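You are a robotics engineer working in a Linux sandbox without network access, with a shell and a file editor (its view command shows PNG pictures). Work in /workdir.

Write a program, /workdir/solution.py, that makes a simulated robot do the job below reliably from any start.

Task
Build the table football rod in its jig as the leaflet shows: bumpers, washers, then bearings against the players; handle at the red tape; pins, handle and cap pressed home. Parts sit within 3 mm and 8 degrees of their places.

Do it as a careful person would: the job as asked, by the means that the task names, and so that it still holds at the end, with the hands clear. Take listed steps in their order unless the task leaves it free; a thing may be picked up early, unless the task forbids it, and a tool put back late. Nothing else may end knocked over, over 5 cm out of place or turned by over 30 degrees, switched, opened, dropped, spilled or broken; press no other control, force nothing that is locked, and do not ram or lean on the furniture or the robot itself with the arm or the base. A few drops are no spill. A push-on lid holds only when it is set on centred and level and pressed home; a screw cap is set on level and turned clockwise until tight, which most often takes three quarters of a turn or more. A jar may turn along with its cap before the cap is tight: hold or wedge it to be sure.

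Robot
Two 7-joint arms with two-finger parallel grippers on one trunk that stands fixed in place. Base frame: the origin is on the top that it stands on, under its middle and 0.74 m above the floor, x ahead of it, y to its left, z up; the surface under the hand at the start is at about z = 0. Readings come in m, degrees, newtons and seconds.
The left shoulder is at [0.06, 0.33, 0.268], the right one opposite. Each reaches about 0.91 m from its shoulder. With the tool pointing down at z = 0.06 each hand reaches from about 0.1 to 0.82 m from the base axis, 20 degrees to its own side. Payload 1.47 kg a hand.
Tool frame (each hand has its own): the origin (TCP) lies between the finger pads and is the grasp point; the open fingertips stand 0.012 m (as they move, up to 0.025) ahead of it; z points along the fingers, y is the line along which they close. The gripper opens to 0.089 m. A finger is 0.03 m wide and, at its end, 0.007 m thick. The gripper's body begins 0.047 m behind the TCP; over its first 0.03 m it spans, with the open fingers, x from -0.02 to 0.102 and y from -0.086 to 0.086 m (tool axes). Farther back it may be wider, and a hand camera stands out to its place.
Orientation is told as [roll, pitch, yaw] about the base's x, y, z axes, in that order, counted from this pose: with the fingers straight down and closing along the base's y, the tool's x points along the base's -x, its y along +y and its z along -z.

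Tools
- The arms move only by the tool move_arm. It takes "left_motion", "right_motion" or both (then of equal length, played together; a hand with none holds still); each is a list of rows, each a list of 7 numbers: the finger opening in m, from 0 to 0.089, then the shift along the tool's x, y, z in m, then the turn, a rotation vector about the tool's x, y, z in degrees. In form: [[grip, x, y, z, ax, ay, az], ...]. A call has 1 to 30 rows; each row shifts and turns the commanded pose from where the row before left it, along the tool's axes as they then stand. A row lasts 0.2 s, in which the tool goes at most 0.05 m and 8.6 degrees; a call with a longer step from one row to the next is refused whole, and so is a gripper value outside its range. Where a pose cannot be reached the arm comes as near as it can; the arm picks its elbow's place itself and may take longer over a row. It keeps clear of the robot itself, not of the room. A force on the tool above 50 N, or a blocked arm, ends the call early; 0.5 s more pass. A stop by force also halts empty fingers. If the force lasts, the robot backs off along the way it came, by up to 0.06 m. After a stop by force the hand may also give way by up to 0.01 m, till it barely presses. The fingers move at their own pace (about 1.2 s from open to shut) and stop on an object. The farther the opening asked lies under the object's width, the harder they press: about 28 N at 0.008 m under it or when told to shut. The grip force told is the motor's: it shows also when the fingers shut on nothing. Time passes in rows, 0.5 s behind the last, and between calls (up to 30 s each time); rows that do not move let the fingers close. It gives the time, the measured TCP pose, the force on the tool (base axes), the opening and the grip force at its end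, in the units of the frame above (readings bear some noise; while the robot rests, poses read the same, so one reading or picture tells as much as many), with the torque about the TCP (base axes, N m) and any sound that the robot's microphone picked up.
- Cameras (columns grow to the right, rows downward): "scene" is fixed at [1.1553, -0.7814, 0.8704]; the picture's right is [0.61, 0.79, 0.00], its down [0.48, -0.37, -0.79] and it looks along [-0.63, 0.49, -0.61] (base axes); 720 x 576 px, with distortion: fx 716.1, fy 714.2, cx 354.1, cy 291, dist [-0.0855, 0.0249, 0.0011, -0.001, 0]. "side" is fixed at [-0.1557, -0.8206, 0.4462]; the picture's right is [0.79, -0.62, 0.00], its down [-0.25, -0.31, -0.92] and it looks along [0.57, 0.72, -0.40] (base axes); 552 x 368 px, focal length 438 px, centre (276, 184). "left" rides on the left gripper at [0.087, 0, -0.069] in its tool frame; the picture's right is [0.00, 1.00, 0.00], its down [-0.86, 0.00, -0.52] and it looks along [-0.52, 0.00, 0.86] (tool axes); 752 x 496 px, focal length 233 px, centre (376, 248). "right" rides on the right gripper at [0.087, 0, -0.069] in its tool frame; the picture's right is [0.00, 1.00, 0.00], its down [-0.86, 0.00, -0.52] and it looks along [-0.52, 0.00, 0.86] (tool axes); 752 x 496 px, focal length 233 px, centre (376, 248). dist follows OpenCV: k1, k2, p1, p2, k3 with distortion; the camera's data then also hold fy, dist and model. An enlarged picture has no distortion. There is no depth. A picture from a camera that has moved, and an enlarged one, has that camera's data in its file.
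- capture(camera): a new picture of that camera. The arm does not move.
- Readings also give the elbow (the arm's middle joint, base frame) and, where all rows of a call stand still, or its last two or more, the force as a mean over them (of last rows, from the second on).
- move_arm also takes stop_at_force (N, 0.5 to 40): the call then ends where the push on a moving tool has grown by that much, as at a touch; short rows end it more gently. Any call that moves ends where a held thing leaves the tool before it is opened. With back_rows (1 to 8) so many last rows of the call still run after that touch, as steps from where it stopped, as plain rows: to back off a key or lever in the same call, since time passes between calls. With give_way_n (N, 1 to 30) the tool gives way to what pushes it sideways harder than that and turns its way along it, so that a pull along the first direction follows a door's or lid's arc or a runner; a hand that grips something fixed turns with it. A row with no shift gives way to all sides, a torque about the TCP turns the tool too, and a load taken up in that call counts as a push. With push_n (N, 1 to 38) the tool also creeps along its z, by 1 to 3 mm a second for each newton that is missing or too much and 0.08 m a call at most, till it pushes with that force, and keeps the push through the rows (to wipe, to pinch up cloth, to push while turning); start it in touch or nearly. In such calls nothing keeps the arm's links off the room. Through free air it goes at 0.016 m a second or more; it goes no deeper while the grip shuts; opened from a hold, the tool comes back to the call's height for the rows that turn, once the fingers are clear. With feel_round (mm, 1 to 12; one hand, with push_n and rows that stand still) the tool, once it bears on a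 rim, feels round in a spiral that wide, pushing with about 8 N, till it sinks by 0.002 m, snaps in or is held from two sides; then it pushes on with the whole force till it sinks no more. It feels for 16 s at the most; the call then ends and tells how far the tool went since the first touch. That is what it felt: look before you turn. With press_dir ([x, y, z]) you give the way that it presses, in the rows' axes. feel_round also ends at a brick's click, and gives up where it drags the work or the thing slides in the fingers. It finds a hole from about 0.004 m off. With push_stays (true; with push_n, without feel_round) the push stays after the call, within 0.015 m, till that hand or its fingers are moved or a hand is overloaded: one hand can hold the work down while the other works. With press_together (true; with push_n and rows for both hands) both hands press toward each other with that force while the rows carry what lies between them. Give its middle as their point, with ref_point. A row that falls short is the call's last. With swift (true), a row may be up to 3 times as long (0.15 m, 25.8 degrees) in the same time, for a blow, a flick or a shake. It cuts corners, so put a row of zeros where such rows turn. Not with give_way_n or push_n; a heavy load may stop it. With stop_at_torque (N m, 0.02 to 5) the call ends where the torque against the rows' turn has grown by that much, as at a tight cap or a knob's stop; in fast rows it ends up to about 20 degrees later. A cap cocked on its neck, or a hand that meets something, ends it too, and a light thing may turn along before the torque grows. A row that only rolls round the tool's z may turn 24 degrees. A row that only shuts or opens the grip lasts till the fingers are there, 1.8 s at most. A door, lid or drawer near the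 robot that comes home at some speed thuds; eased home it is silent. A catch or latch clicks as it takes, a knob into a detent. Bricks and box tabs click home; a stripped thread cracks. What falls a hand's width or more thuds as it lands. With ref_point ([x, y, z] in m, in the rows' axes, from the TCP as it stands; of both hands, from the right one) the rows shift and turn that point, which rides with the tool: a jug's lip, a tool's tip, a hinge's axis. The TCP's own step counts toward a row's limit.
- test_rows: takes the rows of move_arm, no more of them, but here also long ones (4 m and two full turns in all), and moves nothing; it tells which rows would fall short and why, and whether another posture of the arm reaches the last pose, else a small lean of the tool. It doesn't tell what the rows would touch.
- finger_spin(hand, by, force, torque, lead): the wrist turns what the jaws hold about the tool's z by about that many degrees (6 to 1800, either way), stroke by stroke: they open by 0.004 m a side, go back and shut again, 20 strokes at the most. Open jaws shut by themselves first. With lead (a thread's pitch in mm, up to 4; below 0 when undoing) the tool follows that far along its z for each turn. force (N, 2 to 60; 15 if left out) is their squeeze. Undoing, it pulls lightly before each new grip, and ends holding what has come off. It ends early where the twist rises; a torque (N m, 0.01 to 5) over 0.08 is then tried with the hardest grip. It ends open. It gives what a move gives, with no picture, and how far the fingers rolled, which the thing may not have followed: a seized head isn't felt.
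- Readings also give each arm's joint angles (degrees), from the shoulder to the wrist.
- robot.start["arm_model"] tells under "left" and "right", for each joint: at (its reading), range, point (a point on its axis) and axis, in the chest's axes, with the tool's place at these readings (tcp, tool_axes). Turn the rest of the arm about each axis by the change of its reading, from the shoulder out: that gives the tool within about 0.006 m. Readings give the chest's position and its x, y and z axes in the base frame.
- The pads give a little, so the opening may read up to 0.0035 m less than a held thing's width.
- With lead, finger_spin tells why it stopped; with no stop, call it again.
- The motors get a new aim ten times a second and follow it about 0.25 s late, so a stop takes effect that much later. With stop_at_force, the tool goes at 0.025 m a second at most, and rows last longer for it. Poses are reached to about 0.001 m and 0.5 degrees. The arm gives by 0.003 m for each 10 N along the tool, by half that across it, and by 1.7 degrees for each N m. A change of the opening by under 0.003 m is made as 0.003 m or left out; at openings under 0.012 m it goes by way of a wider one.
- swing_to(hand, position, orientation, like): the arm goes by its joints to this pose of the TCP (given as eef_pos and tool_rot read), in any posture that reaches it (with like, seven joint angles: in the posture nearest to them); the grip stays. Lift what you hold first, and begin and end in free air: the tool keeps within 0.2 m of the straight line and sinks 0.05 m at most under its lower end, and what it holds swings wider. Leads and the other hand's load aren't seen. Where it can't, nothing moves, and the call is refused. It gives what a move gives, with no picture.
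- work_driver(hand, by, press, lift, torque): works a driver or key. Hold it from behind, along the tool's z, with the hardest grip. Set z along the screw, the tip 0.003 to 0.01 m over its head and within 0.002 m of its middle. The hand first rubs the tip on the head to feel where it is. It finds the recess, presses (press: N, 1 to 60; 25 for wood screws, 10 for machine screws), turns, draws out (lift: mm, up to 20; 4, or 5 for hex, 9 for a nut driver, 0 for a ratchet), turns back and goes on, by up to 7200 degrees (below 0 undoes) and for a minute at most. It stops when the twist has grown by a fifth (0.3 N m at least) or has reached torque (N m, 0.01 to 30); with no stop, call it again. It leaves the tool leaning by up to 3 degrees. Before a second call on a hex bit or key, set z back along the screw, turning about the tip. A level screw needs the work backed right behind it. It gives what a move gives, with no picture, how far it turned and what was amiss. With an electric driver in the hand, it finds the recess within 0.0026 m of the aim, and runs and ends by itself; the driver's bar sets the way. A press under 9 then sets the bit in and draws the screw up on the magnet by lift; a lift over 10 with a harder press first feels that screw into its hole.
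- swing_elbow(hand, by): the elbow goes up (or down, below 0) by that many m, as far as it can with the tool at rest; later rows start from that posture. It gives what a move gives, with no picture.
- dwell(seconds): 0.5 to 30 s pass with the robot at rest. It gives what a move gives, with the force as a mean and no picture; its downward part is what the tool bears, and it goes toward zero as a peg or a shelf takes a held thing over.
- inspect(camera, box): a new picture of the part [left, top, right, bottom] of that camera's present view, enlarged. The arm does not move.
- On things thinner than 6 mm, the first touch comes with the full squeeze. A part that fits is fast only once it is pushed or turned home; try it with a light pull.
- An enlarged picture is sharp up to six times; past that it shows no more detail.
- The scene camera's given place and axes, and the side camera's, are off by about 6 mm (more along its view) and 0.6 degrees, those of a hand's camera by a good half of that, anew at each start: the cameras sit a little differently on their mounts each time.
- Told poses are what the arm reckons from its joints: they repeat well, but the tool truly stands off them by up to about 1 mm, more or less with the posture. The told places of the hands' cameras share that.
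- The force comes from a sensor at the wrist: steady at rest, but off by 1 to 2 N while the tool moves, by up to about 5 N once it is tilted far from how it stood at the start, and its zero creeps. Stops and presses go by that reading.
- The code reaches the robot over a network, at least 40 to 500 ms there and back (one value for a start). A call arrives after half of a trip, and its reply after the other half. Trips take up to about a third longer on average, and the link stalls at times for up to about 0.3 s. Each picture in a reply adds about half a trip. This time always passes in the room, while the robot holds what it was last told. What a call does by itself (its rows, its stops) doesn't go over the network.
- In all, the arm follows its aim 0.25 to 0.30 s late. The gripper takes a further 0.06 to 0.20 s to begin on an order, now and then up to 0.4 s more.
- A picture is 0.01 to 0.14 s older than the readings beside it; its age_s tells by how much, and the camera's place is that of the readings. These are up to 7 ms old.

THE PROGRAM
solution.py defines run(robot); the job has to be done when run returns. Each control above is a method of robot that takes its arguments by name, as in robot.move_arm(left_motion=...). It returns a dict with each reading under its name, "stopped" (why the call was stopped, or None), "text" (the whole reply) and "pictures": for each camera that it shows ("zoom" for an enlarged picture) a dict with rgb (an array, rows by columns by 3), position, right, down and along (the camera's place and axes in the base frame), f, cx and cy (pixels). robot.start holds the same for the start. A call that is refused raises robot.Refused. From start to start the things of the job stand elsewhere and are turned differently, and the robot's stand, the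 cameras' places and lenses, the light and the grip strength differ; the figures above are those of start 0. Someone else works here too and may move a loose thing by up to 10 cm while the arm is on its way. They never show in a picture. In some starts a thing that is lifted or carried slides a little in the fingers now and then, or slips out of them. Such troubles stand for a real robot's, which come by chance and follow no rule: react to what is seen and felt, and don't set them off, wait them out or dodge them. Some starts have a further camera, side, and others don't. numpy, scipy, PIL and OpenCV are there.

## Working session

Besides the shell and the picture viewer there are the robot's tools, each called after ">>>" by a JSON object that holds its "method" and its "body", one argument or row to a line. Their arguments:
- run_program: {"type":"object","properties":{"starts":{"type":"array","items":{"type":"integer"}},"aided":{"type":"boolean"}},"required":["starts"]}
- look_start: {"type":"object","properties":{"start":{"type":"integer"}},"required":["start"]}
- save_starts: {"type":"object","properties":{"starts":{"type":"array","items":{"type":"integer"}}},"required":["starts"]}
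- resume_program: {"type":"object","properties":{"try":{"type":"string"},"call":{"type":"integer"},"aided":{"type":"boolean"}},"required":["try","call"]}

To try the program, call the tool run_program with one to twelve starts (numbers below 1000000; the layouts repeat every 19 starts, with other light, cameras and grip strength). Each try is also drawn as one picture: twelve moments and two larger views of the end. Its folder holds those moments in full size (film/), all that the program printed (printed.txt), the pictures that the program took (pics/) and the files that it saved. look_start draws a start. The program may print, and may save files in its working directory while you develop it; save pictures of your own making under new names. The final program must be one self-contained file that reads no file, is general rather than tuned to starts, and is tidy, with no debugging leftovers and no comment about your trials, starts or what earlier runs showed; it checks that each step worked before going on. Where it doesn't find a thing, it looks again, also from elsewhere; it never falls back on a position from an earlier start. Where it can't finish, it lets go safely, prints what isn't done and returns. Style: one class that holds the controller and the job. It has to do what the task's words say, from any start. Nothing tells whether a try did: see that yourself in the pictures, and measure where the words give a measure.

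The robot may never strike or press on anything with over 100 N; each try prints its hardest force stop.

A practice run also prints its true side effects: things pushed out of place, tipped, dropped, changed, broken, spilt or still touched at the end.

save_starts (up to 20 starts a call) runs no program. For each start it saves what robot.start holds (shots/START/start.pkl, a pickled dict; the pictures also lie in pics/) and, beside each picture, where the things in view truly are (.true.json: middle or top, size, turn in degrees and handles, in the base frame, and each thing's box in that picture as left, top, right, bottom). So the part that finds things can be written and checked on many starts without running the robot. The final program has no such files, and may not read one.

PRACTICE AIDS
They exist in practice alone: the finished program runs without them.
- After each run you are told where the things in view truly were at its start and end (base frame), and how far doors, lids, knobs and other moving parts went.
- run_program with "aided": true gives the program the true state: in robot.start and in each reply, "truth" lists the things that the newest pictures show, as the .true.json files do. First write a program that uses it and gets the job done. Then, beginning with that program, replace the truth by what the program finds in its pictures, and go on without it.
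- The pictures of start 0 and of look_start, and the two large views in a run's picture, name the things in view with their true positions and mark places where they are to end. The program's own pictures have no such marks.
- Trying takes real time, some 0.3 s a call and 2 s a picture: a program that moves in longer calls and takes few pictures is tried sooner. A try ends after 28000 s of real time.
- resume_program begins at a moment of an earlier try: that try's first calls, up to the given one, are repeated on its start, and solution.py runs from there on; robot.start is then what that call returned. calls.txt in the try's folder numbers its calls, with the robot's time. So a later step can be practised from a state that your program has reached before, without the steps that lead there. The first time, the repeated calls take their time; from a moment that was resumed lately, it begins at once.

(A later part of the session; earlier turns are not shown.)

```bash
cd /workdir && cat src/c_motion.py src/e_handling.py
```

```text
class Trouble(Exception):
    """The job cannot go on. Its argument says why."""


class Lost(Exception):
    """A thing has left the fingers. Its argument is that thing."""


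class RodBuilder:
    """Drives the robot and does the job. Lengths are in m, angles in degrees, forces in N."""

    def __init__(self, robot):
        self.robot = robot
        self.state = robot.start
        self.arms = robot.start["arm_model"]
        self.chest = np.array(robot.start["chest position"])
        self.bias = {hand: np.zeros(3) for hand in HANDS}
        self.aim = {hand: self.pose(hand) for hand in HANDS}
        self.opening = {hand: min(MAX_OPENING, self.width(hand)) for hand in HANDS}
        self.shoulder = {hand: self.chest + self.arms[hand]["point"][0] for hand in HANDS}
        self.mount, self.lens = {}, {}
        for hand in HANDS:
            picture = robot.start["pictures"][hand]
            tool = frame(spot(self.pose(hand)), np.array(self.arms[hand]["tool_axes"]).T)
            self.mount[hand] = inverse(tool) @ told_pose(picture)
            self.lens[hand] = picture["f"], np.array([picture["cx"], picture["cy"]]), picture["rgb"].shape[1::-1]
        self.mount_error = {hand: np.eye(4) for hand in HANDS}
        self.things = []
        self.table = None
        self.held = {hand: None for hand in HANDS}
        self.walls = [(frame(self.chest * [1, 1, 0]), block("grey", 45, 45, (0, 600)))]
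        self.walls += [(frame(self.shoulder[hand] * [1, 1, 0], turn(Z, yaw)), block("white", half, half, (0, top)))
                       for hand in HANDS for yaw in (0.0, 30.0, 60.0) for half, top in ((45, 330), (52, 12))]

    # ------------------------------------------------------------------ readings

    def pose(self, hand):
        roll, pitch, yaw = self.state[hand + "_tool_rot"]
        return frame(self.state[hand + "_eef_pos"] - self.bias[hand], attitude(yaw, pitch, roll))

    def joints(self, hand):
        return np.array(self.state[hand + "_joint angles"], float)

    def width(self, hand):
        return self.state[hand + "_grip_width"]

    def force(self, hand):
        return np.array(self.state[hand + "_contact_force"])

    def held_pose(self, hand):
        return self.pose(hand) @ inverse(self.held[hand][1])

    def mind_hold(self):
        """Fingers that reach the opening asked for hold nothing."""
        for hand in HANDS:
            if self.held[hand] and self.width(hand) < self.opening[hand] + 0.0007:
                thing = self.held[hand][0]
                thing.pose, self.held[hand] = self.held_pose(hand), None
                raise Lost(thing)

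    # ------------------------------------------------------------------ kinematics and clearance

    def chain(self, hand, angles):
        """The tool's poses, and each joint's point and axis, for rows of joint angles."""
        arm = self.arms[hand]
        pose = frame(np.tile(self.chest, (len(angles), 1)))
        points, spins = [], []
        for point, spin, change in zip(arm["point"], arm["axis"], (angles - arm["at"]).T):
            points.append(placed(pose, [point])[:, 0])
            spins.append(pose[:, :3, :3] @ unit(spin))
            swing = turn(spin, change)
            pose = pose @ frame(point - swing @ point, swing)
        tool = Rotation.from_matrix(np.array(arm["tool_axes"]).T).as_matrix()
        return pose @ frame(arm["tcp"], tool), np.stack(points, 1), np.stack(spins, 1)

    def postures(self, hand, poses, seeds=None):
        """Joint angles with the elbow up for tool poses, and the degrees left to the nearest stop."""
        if seeds is None:
            seeds = np.tile([0.0, 0.0, 0.0, 125.0, 0.0, 55.0, 0.0], (len(poses), 1))
            wrist = spot(poses) - 0.2 * axis(poses, 2) - self.shoulder[hand]
            seeds[:, 0] = heading(wrist) * self.arms[hand]["axis"][0][2]
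            tool, _, spins = self.chain(hand, seeds)
            across = np.einsum("ni,ni->n", np.cross(axis(tool, 1), axis(poses, 1)), spins[:, 6])
            seeds[:, 6] = np.degrees(np.arctan2(across, np.einsum("ni,ni->n", axis(tool, 1), axis(poses, 1))))
        angles = np.array(seeds, float)
        low, high = np.array(self.arms[hand]["range"]).T
        for _ in range(30):
            tool, points, spins = self.chain(hand, angles)
            tilt = Rotation.from_matrix(poses[:, :3, :3] @ tool[:, :3, :3].swapaxes(1, 2)).as_rotvec()
            error = np.hstack([spot(poses) - spot(tool), 0.3 * tilt])
            lever = np.concatenate([np.cross(spins, spot(tool)[:, None] - points), 0.3 * spins], 2)
            solver = lever @ np.linalg.inv(lever.swapaxes(1, 2) @ lever + 1e-4 * np.eye(6))
            wish = np.radians(angles) * [0, 0, -0.5, 0, 0, 0, 0]
            rest = error - np.einsum("nji,nj->ni", lever, wish)
            step = wish + np.einsum("nji,ni->nj", solver, rest)
            angles += np.degrees(step / np.maximum(1.0, np.abs(step).max(1, keepdims=True) / 0.4))
            angles[:, 6] = wrap(angles[:, 6])
            angles[:, :6] = np.clip(angles[:, :6], low[:6], high[:6])
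        spare = np.minimum(angles - low, high - angles)
        spare[:, 3] = np.minimum(spare[:, 3], angles[:, 3] - 25.0)
        return angles, np.where(np.linalg.norm(error, axis=1) < 0.002, spare.min(1), -90.0)

    def pieces(self, skip=()):
        """The pieces of all known things that no hand holds, each with its thing's pose."""
        skip = [thing.name for thing in skip] + [held[0].name for held in self.held.values() if held]
        return [(thing.pose, part) for thing in self.things if thing.name not in skip for part in DRAWINGS[thing.kind]]

    def clearance(self, clouds, room, skip=(), enough=0.03):
        """How much more than its room each cloud of points keeps from the things in the room."""
        least = np.full(len(clouds), enough)
        reach = enough + np.max(room)
        low, high = clouds.min(1) - reach, clouds.max(1) + reach
        for pose, part in self.walls + self.pieces(skip):
            middle, half = placed(pose, (part.low + part.high) / 2), (part.high - part.low) / 2
            extent = np.abs(pose[:3, :3]) @ half
            near = ((middle + extent > low) & (middle - extent < high)).all(1)
            if part.solid and near.any():
                local = (clouds[near] - spot(pose)) @ pose[:3, :3]
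                outside = np.maximum(part.low - local, local - part.high)
                distance = np.sqrt((np.maximum(outside, 0.0) ** 2).sum(2)) + np.minimum(outside.max(2), 0.0)
                if len(part.planes) == 5:
                    distance = np.maximum(distance, (local @ part.planes[:, :3].T + part.planes[:, 3]).max(2))
                least[near] = np.minimum(least[near], (distance - room).min(1))
        return least

    def arm_clearance(self, hand, angles, opening, skip=(), load=()):
        """The same for the forearm, the hand and points that the hand carries, table included."""
        tool, points, spins = self.chain(hand, angles)
        local, room = hand_cloud(opening)
        local = np.concatenate([local, np.reshape(load, (-1, 3))])
        room = np.concatenate([room, np.zeros(len(load))])
        elbow, wrist, flange = points[:, 3], points[:, 5], spot(tool) - 0.24 * axis(tool, 2)
        links = [elbow + (wrist - elbow) * share for share in np.linspace(0.3, 1.0, 7)]
        links += [flange, flange + 0.05 * axis(tool, 2), flange + 0.09 * axis(tool, 2)]
        clouds = np.concatenate([placed(tool, local), np.stack(links, 1)], 1)
        room = np.concatenate([room, np.full(len(links), 0.058)])
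        over_table = (clouds[:, :, 2] - room)[:, room > 0].min(1)
        return np.minimum(self.clearance(clouds, room, skip), over_table)

    def rate(self, hand, poses, opening, skip=(), ample=0.006):
        """Marks tool poses from 1 (roomy and well in reach) down to below 0 (not possible)."""
        angles, spare = self.postures(hand, poses)
        marks = np.minimum((spare - 4.0) / 14.0, 1.0)
        able = marks > 0
        if able.any():
            free = np.minimum(self.arm_clearance(hand, angles[able], opening, skip) / ample, 1.0)
            marks[able] = np.minimum(marks[able], free) * 0.8 + 0.1 * (marks[able] + free) * (free > 0)
        return marks

    # ------------------------------------------------------------------ moves

    def rows(self, hand, poses, step=0.04, least=1):
        """Rows that lead from the present aim through the poses, each along a straight line."""
        here, rows = self.aim[hand], []
        for goal in poses:
            change = inverse(here) @ goal
            spin = Rotation.from_matrix(change[:3, :3]).as_rotvec(degrees=True)
            count = int(np.ceil(max(least, np.linalg.norm(spot(change)) / step, np.linalg.norm(spin) / 8.0)))
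            for share in np.arange(count) / count:
                shift = Rotation.from_rotvec(-spin * share, degrees=True).apply(spot(change)) / count
                rows.append([self.opening[hand], *map(float, shift), *map(float, spin / count)])
            here = goal
        return rows

    def still(self, hand, count=1):
        return [[self.opening[hand]] + [0.0] * 6] * count

    def play(self, motions, **options):
        """Plays the rows of one or both hands. Returns False if they did not run to their end."""
        length = max(len(rows) for rows in motions.values())
        motions = {hand: rows + self.still(hand, length - len(rows)) for hand, rows in motions.items()}
        for start in range(0, length, 30):
            part = {hand: rows[start:start + 30] for hand, rows in motions.items()}
            self.state = self.robot.move_arm(**{hand + "_motion": rows for hand, rows in part.items()}, **options)
            cut = bool(self.state["stopped"]) or "out of reach" in self.state["text"]
            for hand, rows in part.items():
                before = after = self.aim[hand]
                for row in rows:
                    after = after @ twist([*row[1:4], *np.radians(row[4:])])
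                way = spot(after) - spot(before)
                if cut and "on the row's line" in self.state["text"] and np.linalg.norm(way) > 1e-6:
                    after = shifted(before, unit(way) * ((spot(self.pose(hand)) - spot(before)) @ unit(way)))
                elif cut or "push_n" in options or "give_way_n" in options:
                    after = self.pose(hand)
                self.aim[hand] = after
            self.mind_hold()
            if cut:
                return False
        return True

    def move(self, hand, pose, step=0.04, rest=0, **options):
        return self.play({hand: self.rows(hand, [pose], step) + self.still(hand, rest)}, **options)

    def shift(self, hand, offset, **options):
        return self.move(hand, shifted(self.aim[hand], offset), **options)

    def settle(self, hand, pose, within=0.0005):
        """Moves to a pose and takes out what the joints' friction leaves of the way."""
        self.move(hand, pose, step=0.02, rest=1)
        for _ in range(6):
            error = spot(pose) - spot(self.pose(hand))
            if np.linalg.norm(error) < within or np.linalg.norm(error) > 0.004:
                break
            self.shift(hand, error * 0.5)

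    def set_grip(self, hand, opening):
        self.opening[hand] = float(np.clip(opening, 0.0, MAX_OPENING))
        self.play({hand: self.still(hand)})

    def swing(self, hand, pose, angles):
        roll, pitch, yaw = Rotation.from_matrix(pose[:3, :3] @ np.diag([-1.0, 1.0, -1.0])).as_euler("xyz", degrees=True)
        try:
            self.state = self.robot.swing_to(hand=hand, position=(spot(pose) + self.bias[hand]).tolist(),
                                             orientation=[roll, pitch, yaw], like=angles.tolist())
        except self.robot.Refused:
            return self.move(hand, pose)
        self.aim[hand] = self.pose(hand) if self.state["stopped"] else pose
        self.mind_hold()
        return not self.state["stopped"]

    def route(self, hand, goal):
        """Postures that lead to a goal posture with the arm and its load clear of the room."""
        ends = np.array([self.joints(hand), goal])
        poses = self.chain(hand, ends)[0]
        load = ()
        if self.held[hand]:
            thing, grasp = self.held[hand]
            load = placed(inverse(grasp), np.concatenate([lattice(part.low, part.high, 0.03)
                                                          for part in DRAWINGS[thing.kind] if part.solid]))
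        wanted = min(0.02, self.arm_clearance(hand, ends, self.opening[hand], load=load).min() - 0.002)
        best = -np.inf, None
        for rise, hub in ((0, 0), (0, 0.12), (0.04, 0), (0.04, 0.16), (0.1, 0), (0.08, 0.22), (0.15, 0.3)):
            stops = list(ends)
            if rise:
                raised, spare = self.postures(hand, shifted(poses, Z * rise), ends)
                stops[1:1] = list(raised[spare > 0])
            if hub:
                middle = ends.mean(0)[None]
                pose = self.chain(hand, middle)[0]
                outward = (spot(pose)[0] - self.shoulder[hand]) * [1, 1, 0]
                pose[0, :3, 3] += unit(outward) * (np.clip(np.linalg.norm(outward), 0.27, 0.42) - np.linalg.norm(outward))
                pose[0, 2, 3] = max(hub, spot(poses)[:, 2].mean())
                middle, spare = self.postures(hand, pose, middle)
                stops[len(stops) // 2:len(stops) // 2] = list(middle[spare > 0])
            way = np.concatenate([np.linspace(a, b, 3 + int(np.abs(b - a).max() / 4)) for a, b in zip(stops, stops[1:])])
            free = self.arm_clearance(hand, way, self.opening[hand], load=load).min()
            if free > best[0]:
                best = free, stops
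            if free >= wanted:
                break
        return best[1]

    def travel(self, hand, pose):
        """Goes through free air to a pose, by the joints, in hops that stay near a checked path."""
        stops = self.route(hand, self.postures(hand, pose[None])[0][0])
        hops = []
        for first, last in zip(stops, stops[1:]):
            count = int(np.ceil(np.max(np.abs(last - first) / [50, 50, 50, 60, 90, 90, 170])))
            hops += list(np.linspace(first, last, max(count, 1) + 1)[1:])
        for angles, via in zip(hops, [*self.chain(hand, np.array(hops))[0][:-1], pose]):
            if not self.swing(hand, via, angles):
                return False
        return self.play({hand: self.still(hand)})

    def park(self, hand):
        pose = frame(self.shoulder[hand] * [1, 1, 0] + [0.12, SIDE[hand] * 0.27, 0.27], attitude(180 + SIDE[hand] * 60))
        if np.linalg.norm(spot(self.pose(hand)) - spot(pose)) > 0.02:
            self.travel(hand, pose)

    # ------------------------------------------------------------------ cameras

    def camera(self, hand, pose=None):
        """The whole view that the hand's camera has with the tool at a pose, without a picture."""
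        f, centre, size = self.lens[hand]
        pose = self.pose(hand) if pose is None else pose
        return SimpleNamespace(f=f, centre=centre - 0.5, size=np.array(size, float),
                               pose=pose @ self.mount[hand] @ self.mount_error[hand])

    def enlarge(self, hand, box):
        picture = self.robot.inspect(camera=hand, box=[int(round(edge)) for edge in box])["pictures"]["zoom"]
        pose = shifted(told_pose(picture) @ self.mount_error[hand], -self.bias[hand])
        return make_view(picture, pose, [(self.pose(hand), part) for part in finger_pieces(self.width(hand))], hand)

    def snap(self, hand, point, span):
        """An enlarged picture of a region, span wide, round a point."""
        camera = self.camera(hand)
        depth = max((point - spot(camera.pose)) @ axis(camera.pose, 2), 0.03)
        half = np.minimum(max(40.0, camera.f * span / depth / 2), camera.size / 2)
        middle = np.clip(project(camera, point), half, camera.size - half)
        return self.enlarge(hand, [*(middle - half), *(middle + half)])

    def viewpoint(self, hand, point, distance, yaw, slant=0.0):
        """Tool poses whose camera sees a point from this far, slant degrees off the plumb line."""
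        axes = attitude(yaw, 12.0 - slant)
        line = axes @ turn(Y, -12.0) @ Z
        return frame(point - line * distance - axes @ spot(self.mount[hand]), axes)

    def visit(self, point, distance, yaws=range(0, 360, 30), slants=(0.0, 15.0, 30.0)):
        """Brings the camera of the hand that suits best over a point. Returns that hand."""
        options = []
        for hand in HANDS:
            poses = np.array([self.viewpoint(hand, point, distance, yaw, slant) for slant in slants for yaw in yaws])
            effort = np.abs(self.postures(hand, poses)[0] - self.joints(hand)).max(1)
            marks = self.rate(hand, poses, self.opening[hand], ample=0.02) - effort / 1000
            marks -= np.repeat(np.arange(len(slants)), len(yaws)) * 0.1
            options.append((marks.max(), hand, poses[marks.argmax()]))
        mark, hand, pose = max(options, key=lambda option: option[0])
        if mark < -0.4:
            return None
        self.park(OTHER[hand])
        self.travel(hand, pose)
        return hand

    # ------------------------------------------------------------------ taking and setting down

    def grasps(self, thing):
        """Ways to hold a thing: the tool's pose in its frame, its width there, and a demerit."""
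        ways = []
        for yaw, width, height, depth, floor, pitches, aside, demerit in GRIPS[thing.kind]:
            middle = spot(thing.pose) + Z * height * MM
            for side, pitch, offset in product((0.0, 180.0), pitches, {0, -aside, aside}):
                axes = level_axes(thing.pose) @ attitude(yaw + side, pitch)
                pose = frame(middle - axes @ [offset * MM, 0.0, tip_reach(width * MM) - depth * MM], axes)
                corners = [(x, 0.0, tip_reach(width * MM) - z) for x, z in FINGERTIP]
                lift = max(0.0, self.ground(middle) + floor * MM - placed(pose, corners)[:, 2].min())
                if lift < 0.7 * depth * MM:
                    ways.append(SimpleNamespace(
                        pose=inverse(thing.pose) @ shifted(pose, Z * lift), width=width * MM, exact=not demerit,
                        demerit=demerit + abs(pitch - pitches[0]) / 150 + abs(offset) / 100))
        return ways

    def marks(self, thing, ways, poses, gap, skip=()):
        """Marks for holding a thing at some poses, by hand, pose and way to hold it."""
        marks = np.zeros((len(HANDS), len(poses), len(ways)))
        for width in {way.width for way in ways}:
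            chosen = [index for index, way in enumerate(ways) if way.width == width]
            tools = (np.asarray(poses)[:, None] @ np.array([ways[index].pose for index in chosen])).reshape(-1, 4, 4)
            for row, hand in enumerate(HANDS):
                low = self.rate(hand, tools, width + gap, (thing, *skip))
                high = (self.postures(hand, shifted(tools, Z * HOVER))[1] - 3.0) / 10.0
                marks[row][:, chosen] = np.minimum(low, high).reshape(len(poses), -1)
        return marks - [way.demerit for way in ways] * (marks > 0) * marks

    def open_places(self, thing):
        """Poses on open table, away from where the rod is to go, at which a thing can be put down."""
        ground = level_grid(0.012)[70:250:10, 150:-150:10].reshape(-1, 3)
        free = np.minimum(self.clearance(ground[:, None], 0.0, (thing,), enough=0.1),
                          np.abs(placed(inverse(self.all_of("jig")[0].pose), ground)[:, 0]) - 0.02)
        merit = np.minimum(free - extent(thing.kind)[1], 0.045) - 0.03 * np.abs(ground[:, 1])
        poses = []
        for _ in range(3):
            place = ground[merit.argmax()] * [1, 1, 0]
            merit[np.linalg.norm(ground - place, axis=1) < 0.15] = -1.0
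            centred = shifted(LIES[thing.kind], -extent(thing.kind)[0] * [1, 1, 0])
            poses += list(frame(place, turn(Z, np.arange(0.0, 360.0, 30.0))) @ centred)
        return np.array(poses)

    def plan(self, thing, goals, skip=(), aside=False):
        """Picks a hand, a way to hold the thing and a goal; or a place on the way, if none suits."""
        def best(ways, here, there, goals, direct):
            both = np.minimum(here, there) + 0.1 * (here + there) * (np.minimum(here, there) > 0)
            row, goal, way = np.unravel_index(np.argmax(both), both.shape)
            return SimpleNamespace(thing=thing, hand=HANDS[row], way=ways[way], goal=goals[goal], direct=direct,
                                   mark=both.max())

        ways = self.grasps(thing)
        here = self.marks(thing, ways, [thing.pose], 0.005)
        exact = [way for way in ways if way.exact]
        there = self.marks(thing, exact, goals, 0.004, skip)
        there -= np.abs(axis(goals, 2)[:, 2] - axis(goals[0], 2)[2])[:, None] * 0.3
        direct = best(exact, here[:, :, :len(exact)], there, goals, True)
        if direct.mark > 0.5 and not aside:
            return direct
        places = self.open_places(thing)
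        onward = np.minimum(self.marks(thing, exact, places, 0.012), there.max(1, keepdims=True)).max((0, 2))
        chosen = np.argsort(-here.max((0, 1)))[:8]
        ways = [ways[index] for index in chosen]
        down = np.minimum(self.marks(thing, ways, places, 0.008), onward[:, None])
        staged = best(ways, here[:, :, chosen], down, places, False)
        return staged if aside or direct.mark <= 0 or staged.mark > 1.3 * direct.mark + 0.15 else direct

    def pick(self, hand, thing, way):
        """Takes a thing and lifts it. Returns False if it has to be planned anew."""
        self.park(OTHER[hand])
        planned = thing.pose
        angles = self.postures(hand, (planned @ way.pose)[None])[0]
        gaps = (0.02, 0.014, 0.009, 0.005)
        gap = next((gap for gap in gaps if self.arm_clearance(hand, angles, way.width + gap, (thing,))[0] > 0.003), gaps[-1])
        self.set_grip(hand, max(way.width + gap, 0.024))
        self.travel(hand, shifted(planned @ way.pose, Z * HOVER))
        turns = [0.0, -8.0, 8.0] + ([180.0, 172.0, 188.0] if thing.kind == "pin" else [])
        if not self.look_at(hand, thing, (3, 3, 0, 0, 0, 6), turns):
            self.find_again(thing)
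            return False
        tool = thing.pose @ way.pose
        if angle_between(thing.pose, planned) > 15 or self.rate(hand, tool[None], way.width + gap, (thing,))[0] <= 0:
            return False
        self.opening[hand] = way.width + gap
        self.settle(hand, shifted(tool, Z * 0.03))
        self.shift(hand, -Z * 0.012, step=0.006, stop_at_force=6.0)
        self.settle(hand, shifted(tool, Z * 0.018))
        self.shift(hand, -Z * 0.018, step=0.003, rest=1, stop_at_force=5.0)
        if spot(self.pose(hand))[2] > spot(tool)[2] + 0.002:
            self.shift(hand, Z * HOVER)
            return False
        self.settle(hand, tool)
        self.set_grip(hand, way.width - SQUEEZE.get(thing.kind, 0.008))
        if abs(self.width(hand) - way.width) > 0.0045:
            self.release(hand, way.width + gap)
            return False
        self.held[hand] = thing, inverse(thing.pose) @ tool @ frame(spot(inverse(tool) @ self.pose(hand)) * [1, 0, 1])
        self.shift(hand, Z * 0.012, step=0.006)
        self.shift(hand, Z * (HOVER - 0.012), step=0.02)
        return True

    def release(self, hand, opening, away=Z * HOVER):
        """Opens the fingers and takes the hand away."""
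        if self.held[hand]:
            self.held[hand][0].pose = self.held_pose(hand)
        self.held[hand] = None
        self.set_grip(hand, opening)
        self.shift(hand, unit(away) * 0.015, step=0.008)
        self.shift(hand, away - unit(away) * 0.015)

    def carry(self, hand, pose, toward=None):
        """Brings the held thing to a pose in free air and sees how it then sits in the fingers."""
        if not self.travel(hand, pose @ self.held[hand][1]):
            self.travel(hand, pose @ self.held[hand][1])
        return self.look_in_hand(hand, toward)

    def bring(self, hand, pose):
        self.settle(hand, pose @ self.held[hand][1])

    def feel_down(self, hand, goal, force=3.0):
        """Lowers the held thing to a goal's height, or till it touches. Returns how far above it it stays."""
        def above():
            return spot(self.held_pose(hand))[2] - spot(goal)[2]

        self.shift(hand, -Z * (above() + 0.002), step=0.0015, rest=1, stop_at_force=force)
        return above()

    def put_down(self, hand, pose):
        """Sets the held thing on the table."""
        thing = self.held[hand][0]
        self.carry(hand, shifted(pose, Z * HOVER))
        self.bring(hand, shifted(pose, Z * 0.012))
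        self.feel_down(hand, pose, 2.0)
        self.release(hand, self.width(hand) + 0.012)
        thing.pose = pose

    def fetch(self, kind, goals, skip=()):
        """Gets a loose thing of a kind into a hand that can bring it to one of the goals."""
        for _ in range(8):
            plans = [self.plan(thing, goals, skip) for thing in self.all_of(kind) if not thing.fitted]
            plan = max(plans, key=lambda plan: plan.mark + 0.5 * plan.direct * (plan.mark > 0.2))
            if plan.mark <= 0:
                break
            if self.pick(plan.hand, plan.thing, plan.way):
                if plan.direct:
                    return plan.hand, plan.thing, plan.goal
                self.put_down(plan.hand, plan.goal)
        raise Trouble(f"a {kind} could not be taken")
```

```bash
cd /workdir && cat dev.py dev_a.py dev_r.py lg.sh ed.py; ls runs | tail -20
```

```text
import pickle, os, sys, time, traceback
np.set_printoptions(precision=4,suppress=True,linewidth=160)
class Proxy:
    def __init__(s,robot,start):
        s.r=robot; s.start=start; s.f=open('log.txt','a'); s.n=0; s.Refused=robot.Refused; s.truth={}; s.pics=[]
    def log(s,*a): print(*a,file=s.f,flush=True)
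    def __getattr__(s,name):
        fn=getattr(s.r,name)
        def call(**k):
            s.n+=1
            try: r=fn(**k)
            except s.r.Refused as e:
                s.log(s.n,name,'REFUSED',e); raise
            if 'truth' in r: s.truth=r['truth']
            who='<'.join(f.name for f in traceback.extract_stack()[-2:-7:-1] if f.name not in('run','<module>'))
            if name=='inspect': s.log(s.n,'inspect',k['camera'],who); return r
            if 'time' not in r: return r
            hs=[h for h in HANDS if k.get('hand')==h or h+'_motion' in k] or HANDS
            opt={a:b for a,b in k.items() if a not in('left_motion','right_motion','hand','position','orientation','like')}
            s.log(s.n,'%.0fs'%r['time'],who,opt or '',*['%s p%s r%s F%s w%.1f/%.0f'%(h[0].upper(),np.round(np.array(r[h+'_eef_pos'])*1e3,1).tolist(),r[h+'_tool_rot'],r[h+'_contact_force'],r[h+'_grip_width']*1e3,r[h+'_grasp_force']) for h in hs],
                  ('q%s'%np.round(r[hs[0]+'_joint angles']).astype(int).tolist() if name=='swing_to' else ''), 'STOP '+str(r['stopped'])[:150] if r['stopped'] else '',
                  ' | '.join(l[:260] for l in r['text'].split('\n') if not l.startswith(('left_','right_','chest','time')) and l.strip() and 'joints allow' not in l and 'stops so far' not in l and (not r['stopped'] or 'heard' in l)))
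            return r
        return call
def dump(b,name):
    d={k:v for k,v in b.__dict__.items() if k!='robot' and not callable(v)}
    pickle.dump((b.robot.start,d,b.robot.n),open(name+'.pkl','wb')); b.robot.log('CHECKPOINT',name,b.robot.n)
def restore(cls,robot,path):
    start,d,n=pickle.load(open(path,'rb')); b=cls.__new__(cls); b.__dict__.update(d); b.robot=Proxy(robot,start); b.robot.n=n; return b
# dev: records pictures, fits and steps
_mv,_fit=make_view,fit
PEEK=()
REC=SimpleNamespace(n=0,b=None,quiet=0)
def make_view(picture,pose,hidden,hand=None):
    v=_mv(picture,pose,hidden,hand); v.rgb=picture['rgb']; return v
def fit(views,kind,pose,spread,scenery=(),axes=np.eye(3),reach=0.003):
    p,m=_fit(views,kind,pose,spread,scenery,axes,reach)
    if not REC.quiet and kind!='screw':
        d=inverse(frame(spot(pose),axes))@p@inverse(pose)@frame(spot(pose),axes)
        REC.b.robot.log('   fit',kind,'v%s'%[v.n for v in views],'m%.2f'%m,(spot(p)*1e3).round(1).tolist(),'h%.1f'%heading(axis(p,0)),'d',(spot(d)*1e3).round(1).tolist(),Rotation.from_matrix(d[:3,:3]).as_rotvec(degrees=True).round(1).tolist())
        for v in views: pickle.dump((v.n,kind,pose,p,m,spread,[(a,b.colour,b.corners,b.solid) for a,b in scenery] if 0 else None),open('fits.pkl','ab'))
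    return p,m
class Dev(RodBuilder):
    def enlarge(s,hand,box):
        REC.b=s; v=RodBuilder.enlarge(s,hand,box); s.count=v.n=getattr(s,'count',0)+1
        pickle.dump(dict(rgb=cv2.imencode('.png',v.rgb)[1],f=v.f,centre=v.centre,pose=v.pose,hand=hand,tool=s.pose(hand),width=s.width(hand),things=[(t.name,t.kind,t.pose) for t in s.things],held={h:x and (x[0].name,x[1]) for h,x in s.held.items()}),open('v%03d.pkl'%v.n,'wb'))
        s.robot.log('   pic',v.n); return v
    def detect(s,views,kind,count,skip=()):
        REC.quiet=1; r=RodBuilder.detect(s,views,kind,count,skip); REC.quiet=0
        s.robot.log('  DETECT',kind,[((spot(p)*1e3).round().astype(int).tolist(),round(heading(axis(p,0)))) for p in r]); return r
    def plan(s,thing,*a,**k):
        p=RodBuilder.plan(s,thing,*a,**k); g=thing.pose@p.way.pose
        s.robot.log('  PLAN',thing.name,p.hand,'direct' if p.direct else 'via %s'%(spot(p.goal)*1e3).round(),'%.2f'%p.mark,'w%.0f dem%.2f'%(p.way.width*1e3,p.way.demerit)); return p
    def peek(s,point,span=0.09,hand=None,cams=('scene','side')):
        for c in cams:
            P=s.robot.start['pictures'].get(c)
            if P is None: continue
            v=SimpleNamespace(f=P['f'],centre=np.array([P['cx'],P['cy']]),pose=told_pose(P)); m=project(v,point); h=max(P['rgb'].shape[1]/12,v.f*span/2/depth_of(v,point)); hh=np.array([h,h*.8])
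            m=np.clip(m,hh,np.array(P['rgb'].shape[1::-1])-hh)
            im=s.robot.inspect(camera=c,box=[int(x) for x in (*(m-hh),*(m+hh))])['pictures']['zoom']['rgb']; cv2.imwrite('k%04d_%s.png'%(s.robot.n,c),im[...,::-1])
        if hand: im=s.snap(hand,point,0.06).rgb; cv2.imwrite('k%04d_%s.png'%(s.robot.n,hand),im[...,::-1])
    def feel_down(s,hand,goal,force=3.0):
        kind=s.held[hand][0].kind; r=RodBuilder.feel_down(s,hand,goal,force); s.robot.log('   above %.1f'%(r*1e3))
        if kind in PEEK and spot(goal)[2]>0.04: s.peek(spot(goal)-Z*.018,hand=hand)
        return r
    def insist(s,name,step,*a):
        REC.b=s; dump(s,'ck_'+name.replace(' ','_'))
        if name==getattr(s,'until',None): raise SystemExit
        def logged(*a):
            try: r=step(*a)
            except Lost as e: s.robot.log('STEP',name,'LOST'); print(name,'LOST'); raise
            s.robot.log('STEP',name,r)
            if not r: print(name,'again')
            return r
        RodBuilder.insist(s,name,logged,*a)
def fresh(robot,until=None):
    b=Dev(Proxy(robot,robot.start)); REC.b=b; b.until=until
    try: b.build()
    except SystemExit: pass
    dump(b,'end')
def again(robot,run,name,until=None):
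    b=restore(Dev,robot,glob.glob(f'/workdir/runs/{run}*/ck_{name}.pkl')[0]); REC.b=b; b.until=until; b.take_stock=lambda:None
    if run=='020':
        for k in ('cap','handle'):
            t=b.all_of(k)[0]; p=t.pose; t.pose=LIES[k]; b.update(t,p)
    steps=b.steps(); names=[s[0].replace(' ','_') for s in steps]; b.steps=lambda: steps[names.index(name):]
    try: b.build()
    except SystemExit: pass
import glob
def raw(robot,run,name,n=0):
    b=restore(Dev,robot,glob.glob(f'/workdir/runs/{run}*/ck_{name}.pkl')[0]); REC.b=b; b.state=robot.start; b.robot.n=n
    for h in HANDS: b.aim[h]=b.pose(h); b.held[h]=None; b.opening[h]=max(0.0,b.width(h))
    return b
def tru(b,*names):
    r=b.robot.r.capture(camera='scene'); t=r.get('truth'); t=t if isinstance(t,list) else [x for v in t.values() for x in (v if isinstance(v,list) else [v])]
    b.robot.log('TRUTH',*[(x['name'],x['centre'],x.get('yaw'),x.get('tilt')) for x in t if isinstance(x,dict) and any(n in x.get('name','') for n in names)])
def run(robot):
    b=raw(robot,'028','handle',1120); b.opening['right']=0.0; h='left'; R='right'
    play=b.play
    def p(*a,**k):
        r=play(*a,**k)
        if 'heard' in b.state['text']: raise SystemExit
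        return r
    b.play=p; L=b.robot.log
    try:
        b.shift(R,-Y*0.012); tr=frame([.3095,-.575,.056],attitude(-90.0)); b.settle(R,tr)
        t=frame([.310,.399,.056],attitude(90.0)); b.set_grip(h,0.0); b.travel(h,shifted(t,Z*.05)); b.settle(h,t)
        b.shift(R,Y*0.014,step=0.001,stop_at_force=3.0); b.shift(h,-Y*0.012,step=0.001,stop_at_force=3.0); tru(b,'cap','player rod')
        for i in range(14):
            if max(abs(b.force(h)[1]),abs(b.force(R)[1]))>38: break
            e={k:(spot(q)-spot(b.pose(k)))*[.5,0,.5] for k,q in ((h,t),(R,tr))}
            b.move_both({h:shifted(b.aim[h],-Y*0.0008+e[h]),R:shifted(b.aim[R],Y*0.0012+e[R])})
            if i%3==2: tru(b,'cap','player rod')
        L('BOTH',b.force(h),b.force(R))
        b.move_both({k:shifted(b.pose(k),Y*SIDE[k]*0.008) for k in HANDS}); b.shift(R,Z*0.06); tru(b,'cap','player rod')
        for d in (Z*0.7,Z*1.5,Z*2.5):
            b.settle(h,t); b.shift(h,-Y*0.012,step=0.001,stop_at_force=2.0)
            while b.force(h)[1]<1.5: b.shift(h,-Y*0.0004)
            b.shift(h,d*MM,step=0.0007); f=b.force(h); b.press(h,-Y,0.01,28.0); L('RUB',d,f,b.force(h)); b.move(h,shifted(b.pose(h),Y*0.006))
        c=np.array([.3102,.3635,.0455]); up=frame(c+Z*(tip_reach(.022)-.007),attitude(90.0)); tot=20
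        for stroke in range(16):
            b.shift(h,Z*0.04); b.set_grip(h,0.034); b.move(h,shifted(turned_about(up,c,11.25,Y),Z*0.03)); b.move(h,turned_about(up,c,11.25,Y),step=.01); b.set_grip(h,0.0)
            b.move(h,turned_about(up,c,-11.25 if stroke else -8.75,Y)); tot-=22.5 if stroke else 20; b.set_grip(h,0.034); b.shift(h,Z*0.035); b.set_grip(h,0.0)
            b.move(h,shifted(t,Z*0.04)); b.move(h,t,step=.01); b.shift(h,-Y*0.012,step=0.001,stop_at_force=4.0); L('ROLL',tot); b.press(h,-Y,0.01,27.0); b.move(h,shifted(b.pose(h),Y*0.006))
    except SystemExit: L('HEARD')
#!/bin/bash
# lg.sh PATTERN [n] [run prefix]: grep a run's log (newest by default); FROM=pattern starts there
d=$(ls -d /workdir/runs/${3}* | tail -1); awk -v p="${FROM:-.}" '$0~p{f=1} f' $d/log.txt | grep -v '<settle' | grep -E "$1" | sed -e 's/play<//; s/move<//; s/shift<//; s/stops so far.*//; s/stopped in row \([0-9]*\) ([a-z]* hand): the force on the tool changed.*/r\1/; s/{.stop_at_force.: \([0-9.]*\)}/<\1N>/; s/<logged//; s/<insist//g; s/, /,/g; s/-0\.0\([],]\)/0\1/g; s/\([[,]\)0\.0\([],]\)/\10\2/g' | cut -c1-${W:-170} | ${CUT:-tail} -${2:-30}
def sub(path,a,b,n=1):
    path='/workdir/'+path; s=open(path).read(); assert a in s,(path,a); open(path,'w').write(s.replace(a,b,n))
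def between(path,a,b,new):
    path='/workdir/'+path; s=open(path).read(); i=s.index(a); j=s.index(b,i+1) if b else len(s); open(path,'w').write(s[:i]+new+s[j:])
022_start0
023_start0
024_start0
025_start0
026_start0
027_start0
028_start0
029_start0
030_start0
031_start0
032_start0
033_start0
034_start0
035_start0
036_start0
037_start0
038_start0
039_start0
040_start0
041_start0
```

```bash
cd /workdir && ls runs/028_start0 | grep -v '^v[0-9]' | head -30; grep -n -E "push_home|thread" runs/028_start0/log.txt | grep -v '<settle' | sed -e 's/play<//; s/move<//; s/shift<//; s/<logged//; s/<insist//g; s/, /,/g' | cut -c1-190 | tail -75
```

```text
calls.txt
ck_cap.pkl
ck_handle.pkl
film
film.png
fits.pkl
k1048_scene.png
k1123_scene.png
k1162_scene.png
k1195_scene.png
k1227_scene.png
k1260_scene.png
k1299_scene.png
log.txt
pics
printed.txt
solution.py
219:1150 1657s press<push_home  R p[308.7,-563.5,63.3] r[0.5,-0.7,-90.5] F[-1.1,-16.7,-0.9] w0.0/22   
220:1151 1658s press<push_home  R p[309.1,-563.6,64.0] r[0.5,-0.8,-90.6] F[-1.5,-20.3,-1.1] w0.0/22   
221:1152 1659s press<push_home  R p[309.0,-563.1,64.6] r[0.7,-1.0,-90.7] F[-1.2,-24.3,-1.2] w0.0/22   
222:1153 1660s press<push_home  R p[309.2,-563.0,64.8] r[0.7,-1.1,-90.8] F[-1.6,-27.2,-0.9] w0.0/22   
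223:1154 1661s press<push_home  R p[309.5,-562.9,65.1] r[0.7,-1.2,-90.8] F[-2.7,-29.2,-0.9] w0.0/22   
224:1155 1662s press<push_home  R p[309.5,-563.1,65.8] r[0.8,-1.2,-90.8] F[-2.0,-30.3,-1.2] w0.0/22   
225:1156 1663s press<push_home  R p[309.6,-563.1,66.0] r[0.8,-1.2,-90.8] F[-2.0,-30.0,-0.9] w0.0/22   
226:1157 1664s press<push_home  R p[309.6,-563.0,66.1] r[0.9,-1.3,-90.9] F[-2.5,-33.0,-0.7] w0.0/22   
227:1158 1665s push_home<fit_on_end<fe  R p[309.9,-567.4,66.4] r[1.1,-1.3,-90.8] F[-0.3,0.1,1.0] w0.0/20   
228:1159 1666s push_home<fit_on_end  R p[309.8,-567.5,116.7] r[1.0,-1.4,-90.9] F[-0.1,0.4,0.9] w0.0/21   
248:1175 1687s set_grip<push_home<fit_on_end<fe  R p[311.3,-497.3,113.9] r[-0.1,0.2,90.1] F[0.4,0.2,0.9] w0.0/23   
249:1176 1688s swing<travel<push_home<fit_on_end<fe  R p[308.0,-569.4,111.0] r[-0.1,-0.2,89.6] F[-0.1,0.5,0.8] w0.0/23 q[-43,-13,-2,152,0,41,46]  
250:1177 1689s travel<push_home<fit_on_end<fe  R p[307.9,-568.5,110.9] r[-0.1,0.0,89.6] F[0.0,0.4,0.9] w0.0/23   
252:1179 1692s push_home<fit_on_end {'stop_at_force': 5.0} R p[308.0,-568.9,61.5] r[-0.1,0.0,89.6] F[-0.3,0.4,0.8] w0.0/23   
254:1181 1694s push_home<fit_on_end {'stop_at_force': 5.0} R p[308.1,-565.2,61.5] r[-0.1,0.1,89.5] F[-1.6,-2.6,0.6] w0.0/22   
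255:1182 1696s push_home<fit_on_end {'stop_at_force': 5.0} R p[308.2,-564.3,61.4] r[-0.1,0.0,89.6] F[-0.2,-1.0,0.5] w0.0/23  STOP stopped in row 6 (right hand): the force on the tool changed
256:1183 1697s press<push_home  R p[308.4,-564.0,61.7] r[-0.2,0.3,89.4] F[-1.9,-8.0,1.0] w0.0/22   
257:1184 1698s press<push_home  R p[308.8,-563.6,63.7] r[-0.4,0.7,89.2] F[-2.3,-16.5,0.7] w0.0/22   
258:1185 1699s press<push_home  R p[308.9,-563.5,64.0] r[-0.5,0.9,89.1] F[-2.1,-21.6,-1.6] w0.0/22   
259:1186 1700s press<push_home  R p[309.0,-563.4,64.6] r[-0.6,1.0,88.9] F[-2.4,-24.5,-1.3] w0.0/22   
260:1187 1701s press<push_home  R p[309.3,-563.3,64.7] r[-0.6,1.1,88.9] F[-3.7,-26.2,-0.5] w0.0/22   
261:1188 1702s press<push_home  R p[309.4,-563.2,65.0] r[-0.7,1.2,88.8] F[-4.1,-29.3,-0.9] w0.0/22   
262:1189 1703s press<push_home  R p[309.4,-563.0,65.8] r[-0.7,1.3,88.8] F[-2.7,-30.6,-1.2] w0.0/22   
263:1190 1704s press<push_home  R p[309.8,-563.0,66.0] r[-0.6,1.3,89.0] F[-4.0,-32.3,-0.6] w0.0/22   
264:1191 1705s push_home<fit_on_end<fe  R p[310.0,-567.6,66.3] r[-0.6,1.0,89.1] F[-0.1,0.7,1.0] w0.0/22   
265:1192 1706s push_home<fit_on_end  R p[309.4,-567.2,115.7] r[-0.7,1.2,89.1] F[-0.2,0.3,0.6] w0.0/22   
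284:1207 1722s set_grip<push_home<fit_on_end<fe  R p[310.3,-497.7,113.8] r[0.2,0.0,90.0] F[0.2,0.5,0.7] w0.0/21   
285:1208 1724s swing<travel<push_home<fit_on_end<fe  R p[308.1,-570.0,110.8] r[0.1,-0.2,90.0] F[-0.1,0.2,1.1] w0.0/21 q[-43,-13,-2,152,0,41,46]  
286:1209 1724s travel<push_home<fit_on_end<fe  R p[307.9,-569.3,110.9] r[0.2,0.0,90.0] F[0.0,0.5,1.2] w0.0/21   
288:1211 1727s push_home<fit_on_end {'stop_at_force': 5.0} R p[307.9,-569.7,61.6] r[0.2,0.0,90.0] F[0.1,0.5,0.9] w0.0/21   
290:1213 1729s push_home<fit_on_end {'stop_at_force': 5.0} R p[308.2,-565.1,61.6] r[0.1,0.1,89.9] F[-0.4,-2.5,1.0] w0.0/21   
291:1214 1731s push_home<fit_on_end {'stop_at_force': 5.0} R p[308.7,-564.2,61.7] r[0.0,0.3,89.8] F[-0.4,-1.1,0.9] w0.0/22  STOP stopped in row 5 (right hand): the force on the tool changed 
292:1215 1732s press<push_home  R p[308.4,-563.9,62.1] r[-0.3,0.6,89.6] F[0.0,-9.1,0.9] w0.0/22   
293:1216 1734s press<push_home  R p[308.7,-563.8,63.4] r[-0.3,0.6,89.6] F[-1.0,-15.0,-1.0] w0.0/22   
294:1217 1734s press<push_home  R p[309.0,-563.4,64.3] r[-0.4,0.9,89.4] F[-1.7,-21.2,-0.9] w0.0/22   
295:1218 1735s press<push_home  R p[309.4,-563.4,65.0] r[-0.5,1.0,89.3] F[-1.7,-24.1,-1.3] w0.0/22   
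296:1219 1736s press<push_home  R p[309.6,-563.3,65.3] r[-0.6,1.1,89.2] F[-2.0,-27.2,-0.9] w0.0/22   
297:1220 1737s press<push_home  R p[309.7,-563.1,65.6] r[-0.6,1.2,89.2] F[-2.2,-30.2,-1.3] w0.0/22   
298:1221 1738s press<push_home  R p[309.8,-563.1,65.8] r[-0.6,1.2,89.2] F[-2.1,-30.0,-1.1] w0.0/22   
299:1222 1739s press<push_home  R p[309.9,-563.0,66.0] r[-0.7,1.3,89.1] F[-2.8,-33.3,-0.9] w0.0/22   
300:1223 1741s push_home<fit_on_end<fe  R p[309.3,-567.7,65.7] r[-0.8,1.3,89.2] F[-0.2,0.4,0.5] w0.0/21   
301:1224 1742s push_home<fit_on_end  R p[310.2,-567.7,116.4] r[-0.9,1.4,89.2] F[0.4,0.1,1.0] w0.0/21   
321:1240 1759s set_grip<push_home<fit_on_end<fe  R p[310.2,-498.0,114.6] r[-0.1,-0.1,90.1] F[-0.3,0.1,1.0] w0.0/22   
322:1241 1760s swing<travel<push_home<fit_on_end<fe  R p[307.7,-569.9,111.5] r[-0.2,-0.1,90.0] F[0.2,0.4,0.8] w0.0/22 q[-43,-13,-2,152,0,41,46]  
323:1242 1761s travel<push_home<fit_on_end<fe  R p[308.1,-569.4,111.6] r[-0.1,-0.1,90.1] F[0.1,0.5,0.7] w0.0/22   
325:1244 1764s push_home<fit_on_end {'stop_at_force': 5.0} R p[308.2,-569.8,61.4] r[-0.1,-0.1,90.1] F[-0.2,0.1,0.8] w0.0/22   
327:1246 1766s push_home<fit_on_end {'stop_at_force': 5.0} R p[308.4,-565.0,61.5] r[-0.2,0.1,90.0] F[-0.5,-1.9,1.2] w0.0/22   
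328:1247 1768s push_home<fit_on_end {'stop_at_force': 5.0} R p[308.2,-564.2,61.8] r[-0.3,0.3,89.8] F[-0.1,-0.7,0.8] w0.0/22  STOP stopped in row 5 (right hand): the force on the tool changed
329:1248 1769s press<push_home  R p[308.5,-563.9,62.5] r[-0.1,0.4,89.6] F[-0.5,-8.9,0.6] w0.0/22   
330:1249 1770s press<push_home  R p[308.6,-563.7,63.6] r[-0.3,0.6,89.5] F[-1.4,-15.2,0.9] w0.0/22   
331:1250 1771s press<push_home  R p[309.1,-563.5,64.1] r[-0.3,0.8,89.3] F[-2.6,-20.3,-0.7] w0.0/22   
332:1251 1772s press<push_home  R p[308.7,-563.5,64.6] r[-0.5,1.0,89.2] F[-2.0,-23.8,-0.7] w0.0/22   
333:1252 1773s press<push_home  R p[308.9,-563.4,64.8] r[-0.5,1.1,89.1] F[-2.8,-26.8,-0.3] w0.0/22   
334:1253 1774s press<push_home  R p[309.2,-563.3,65.1] r[-0.5,1.2,89.1] F[-3.6,-28.9,-0.6] w0.0/22   
335:1254 1775s press<push_home  R p[309.3,-563.1,65.7] r[-0.5,1.2,89.1] F[-2.5,-30.3,-0.9] w0.0/22   
336:1255 1776s press<push_home  R p[309.5,-563.0,65.8] r[-0.6,1.3,89.0] F[-4.0,-32.1,-0.2] w0.0/22   
337:1256 1777s push_home<fit_on_end<fe  R p[309.3,-568.5,66.1] r[-0.5,1.0,89.2] F[0.1,-0.1,0.5] w0.0/23   
338:1257 1778s push_home<fit_on_end  R p[308.9,-567.8,116.1] r[-0.7,1.2,89.1] F[0.1,0.1,0.6] w0.0/23   
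357:1272 1794s set_grip<push_home<fit_on_end<fe  R p[310.5,-497.7,113.6] r[-0.1,-0.1,90.0] F[-0.1,0.2,1.0] w0.0/20   
358:1273 1796s swing<travel<push_home<fit_on_end<fe  R p[308.0,-570.7,111.2] r[-0.1,-0.3,90.0] F[-0.4,0.2,0.7] w0.0/21 q[-43,-13,-2,152,0,41,46]  
359:1274 1796s travel<push_home<fit_on_end<fe  R p[308.1,-569.8,111.0] r[-0.1,-0.1,90.0] F[-0.3,0.3,0.5] w0.0/21   
361:1276 1799s push_home<fit_on_end {'stop_at_force': 5.0} R p[307.8,-569.8,61.8] r[0.0,-0.1,90.0] F[-0.3,0.3,0.9] w0.0/21   
369:1284 1806s push_home<fit_on_end {'stop_at_force': 5.0} R p[307.6,-565.2,61.0] r[-0.1,0.0,90.0] F[-0.2,-1.6,0.8] w0.0/22   
370:1285 1808s push_home<fit_on_end {'stop_at_force': 5.0} R p[308.1,-564.0,60.9] r[-0.2,0.2,89.8] F[-0.6,-1.8,1.0] w0.0/22  STOP stopped in row 6 (right hand): the force on the tool changed
371:1286 1809s press<push_home  R p[308.3,-563.7,61.7] r[-0.3,0.5,89.6] F[-1.1,-10.2,0.6] w0.0/21   
372:1287 1810s press<push_home  R p[308.4,-563.7,62.9] r[-0.5,0.8,89.4] F[-1.2,-15.5,-1.0] w0.0/22   
373:1288 1812s press<push_home  R p[308.8,-563.6,63.8] r[-0.6,0.9,89.3] F[-2.1,-21.5,-1.0] w0.0/22   
374:1289 1812s press<push_home  R p[308.9,-563.3,64.3] r[-0.7,1.0,89.2] F[-2.2,-24.3,-1.2] w0.0/22   
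375:1290 1813s press<push_home  R p[309.0,-563.2,64.6] r[-0.7,1.1,89.1] F[-2.9,-27.3,-0.8] w0.0/22   
376:1291 1814s press<push_home  R p[309.4,-563.1,65.2] r[-0.8,1.2,89.0] F[-3.3,-30.6,-1.2] w0.0/22   
377:1292 1815s press<push_home  R p[309.5,-563.1,65.4] r[-0.8,1.2,89.0] F[-3.2,-30.4,-0.9] w0.0/22   
378:1293 1816s press<push_home  R p[309.8,-563.0,65.5] r[-0.8,1.2,89.0] F[-4.6,-32.1,-0.3] w0.0/22   
379:1294 1817s press<push_home  R p[309.7,-562.9,65.8] r[-0.9,1.3,89.0] F[-3.7,-33.3,-0.6] w0.0/22   
380:1295 1818s push_home<fit_on_end<fe  R p[309.9,-567.9,66.3] r[-0.7,1.3,89.3] F[-0.3,0.1,1.0] w0.0/21   
381:1296 1819s push_home<fit_on_end  R p[309.5,-567.9,115.1] r[-0.7,1.3,89.3] F[-0.4,0.0,0.7] w0.0/22   
```

```bash
cd /workdir && tail -5 runs/028_start0/calls.txt | cut -c1-300; cat runs/028_start0/printed.txt | cut -c1-400 | tail -20
```

```text
1311 1835.7 s move_arm
1312 1836.7 s move_arm
1313 1837.6 s move_arm
1314 1839.7 s swing_to
1315 1840.6 s move_arm
handle again
handle again
handle again
handle again
handle again
handle again
Stopped: handle did not pass its check. Not done: handle
```

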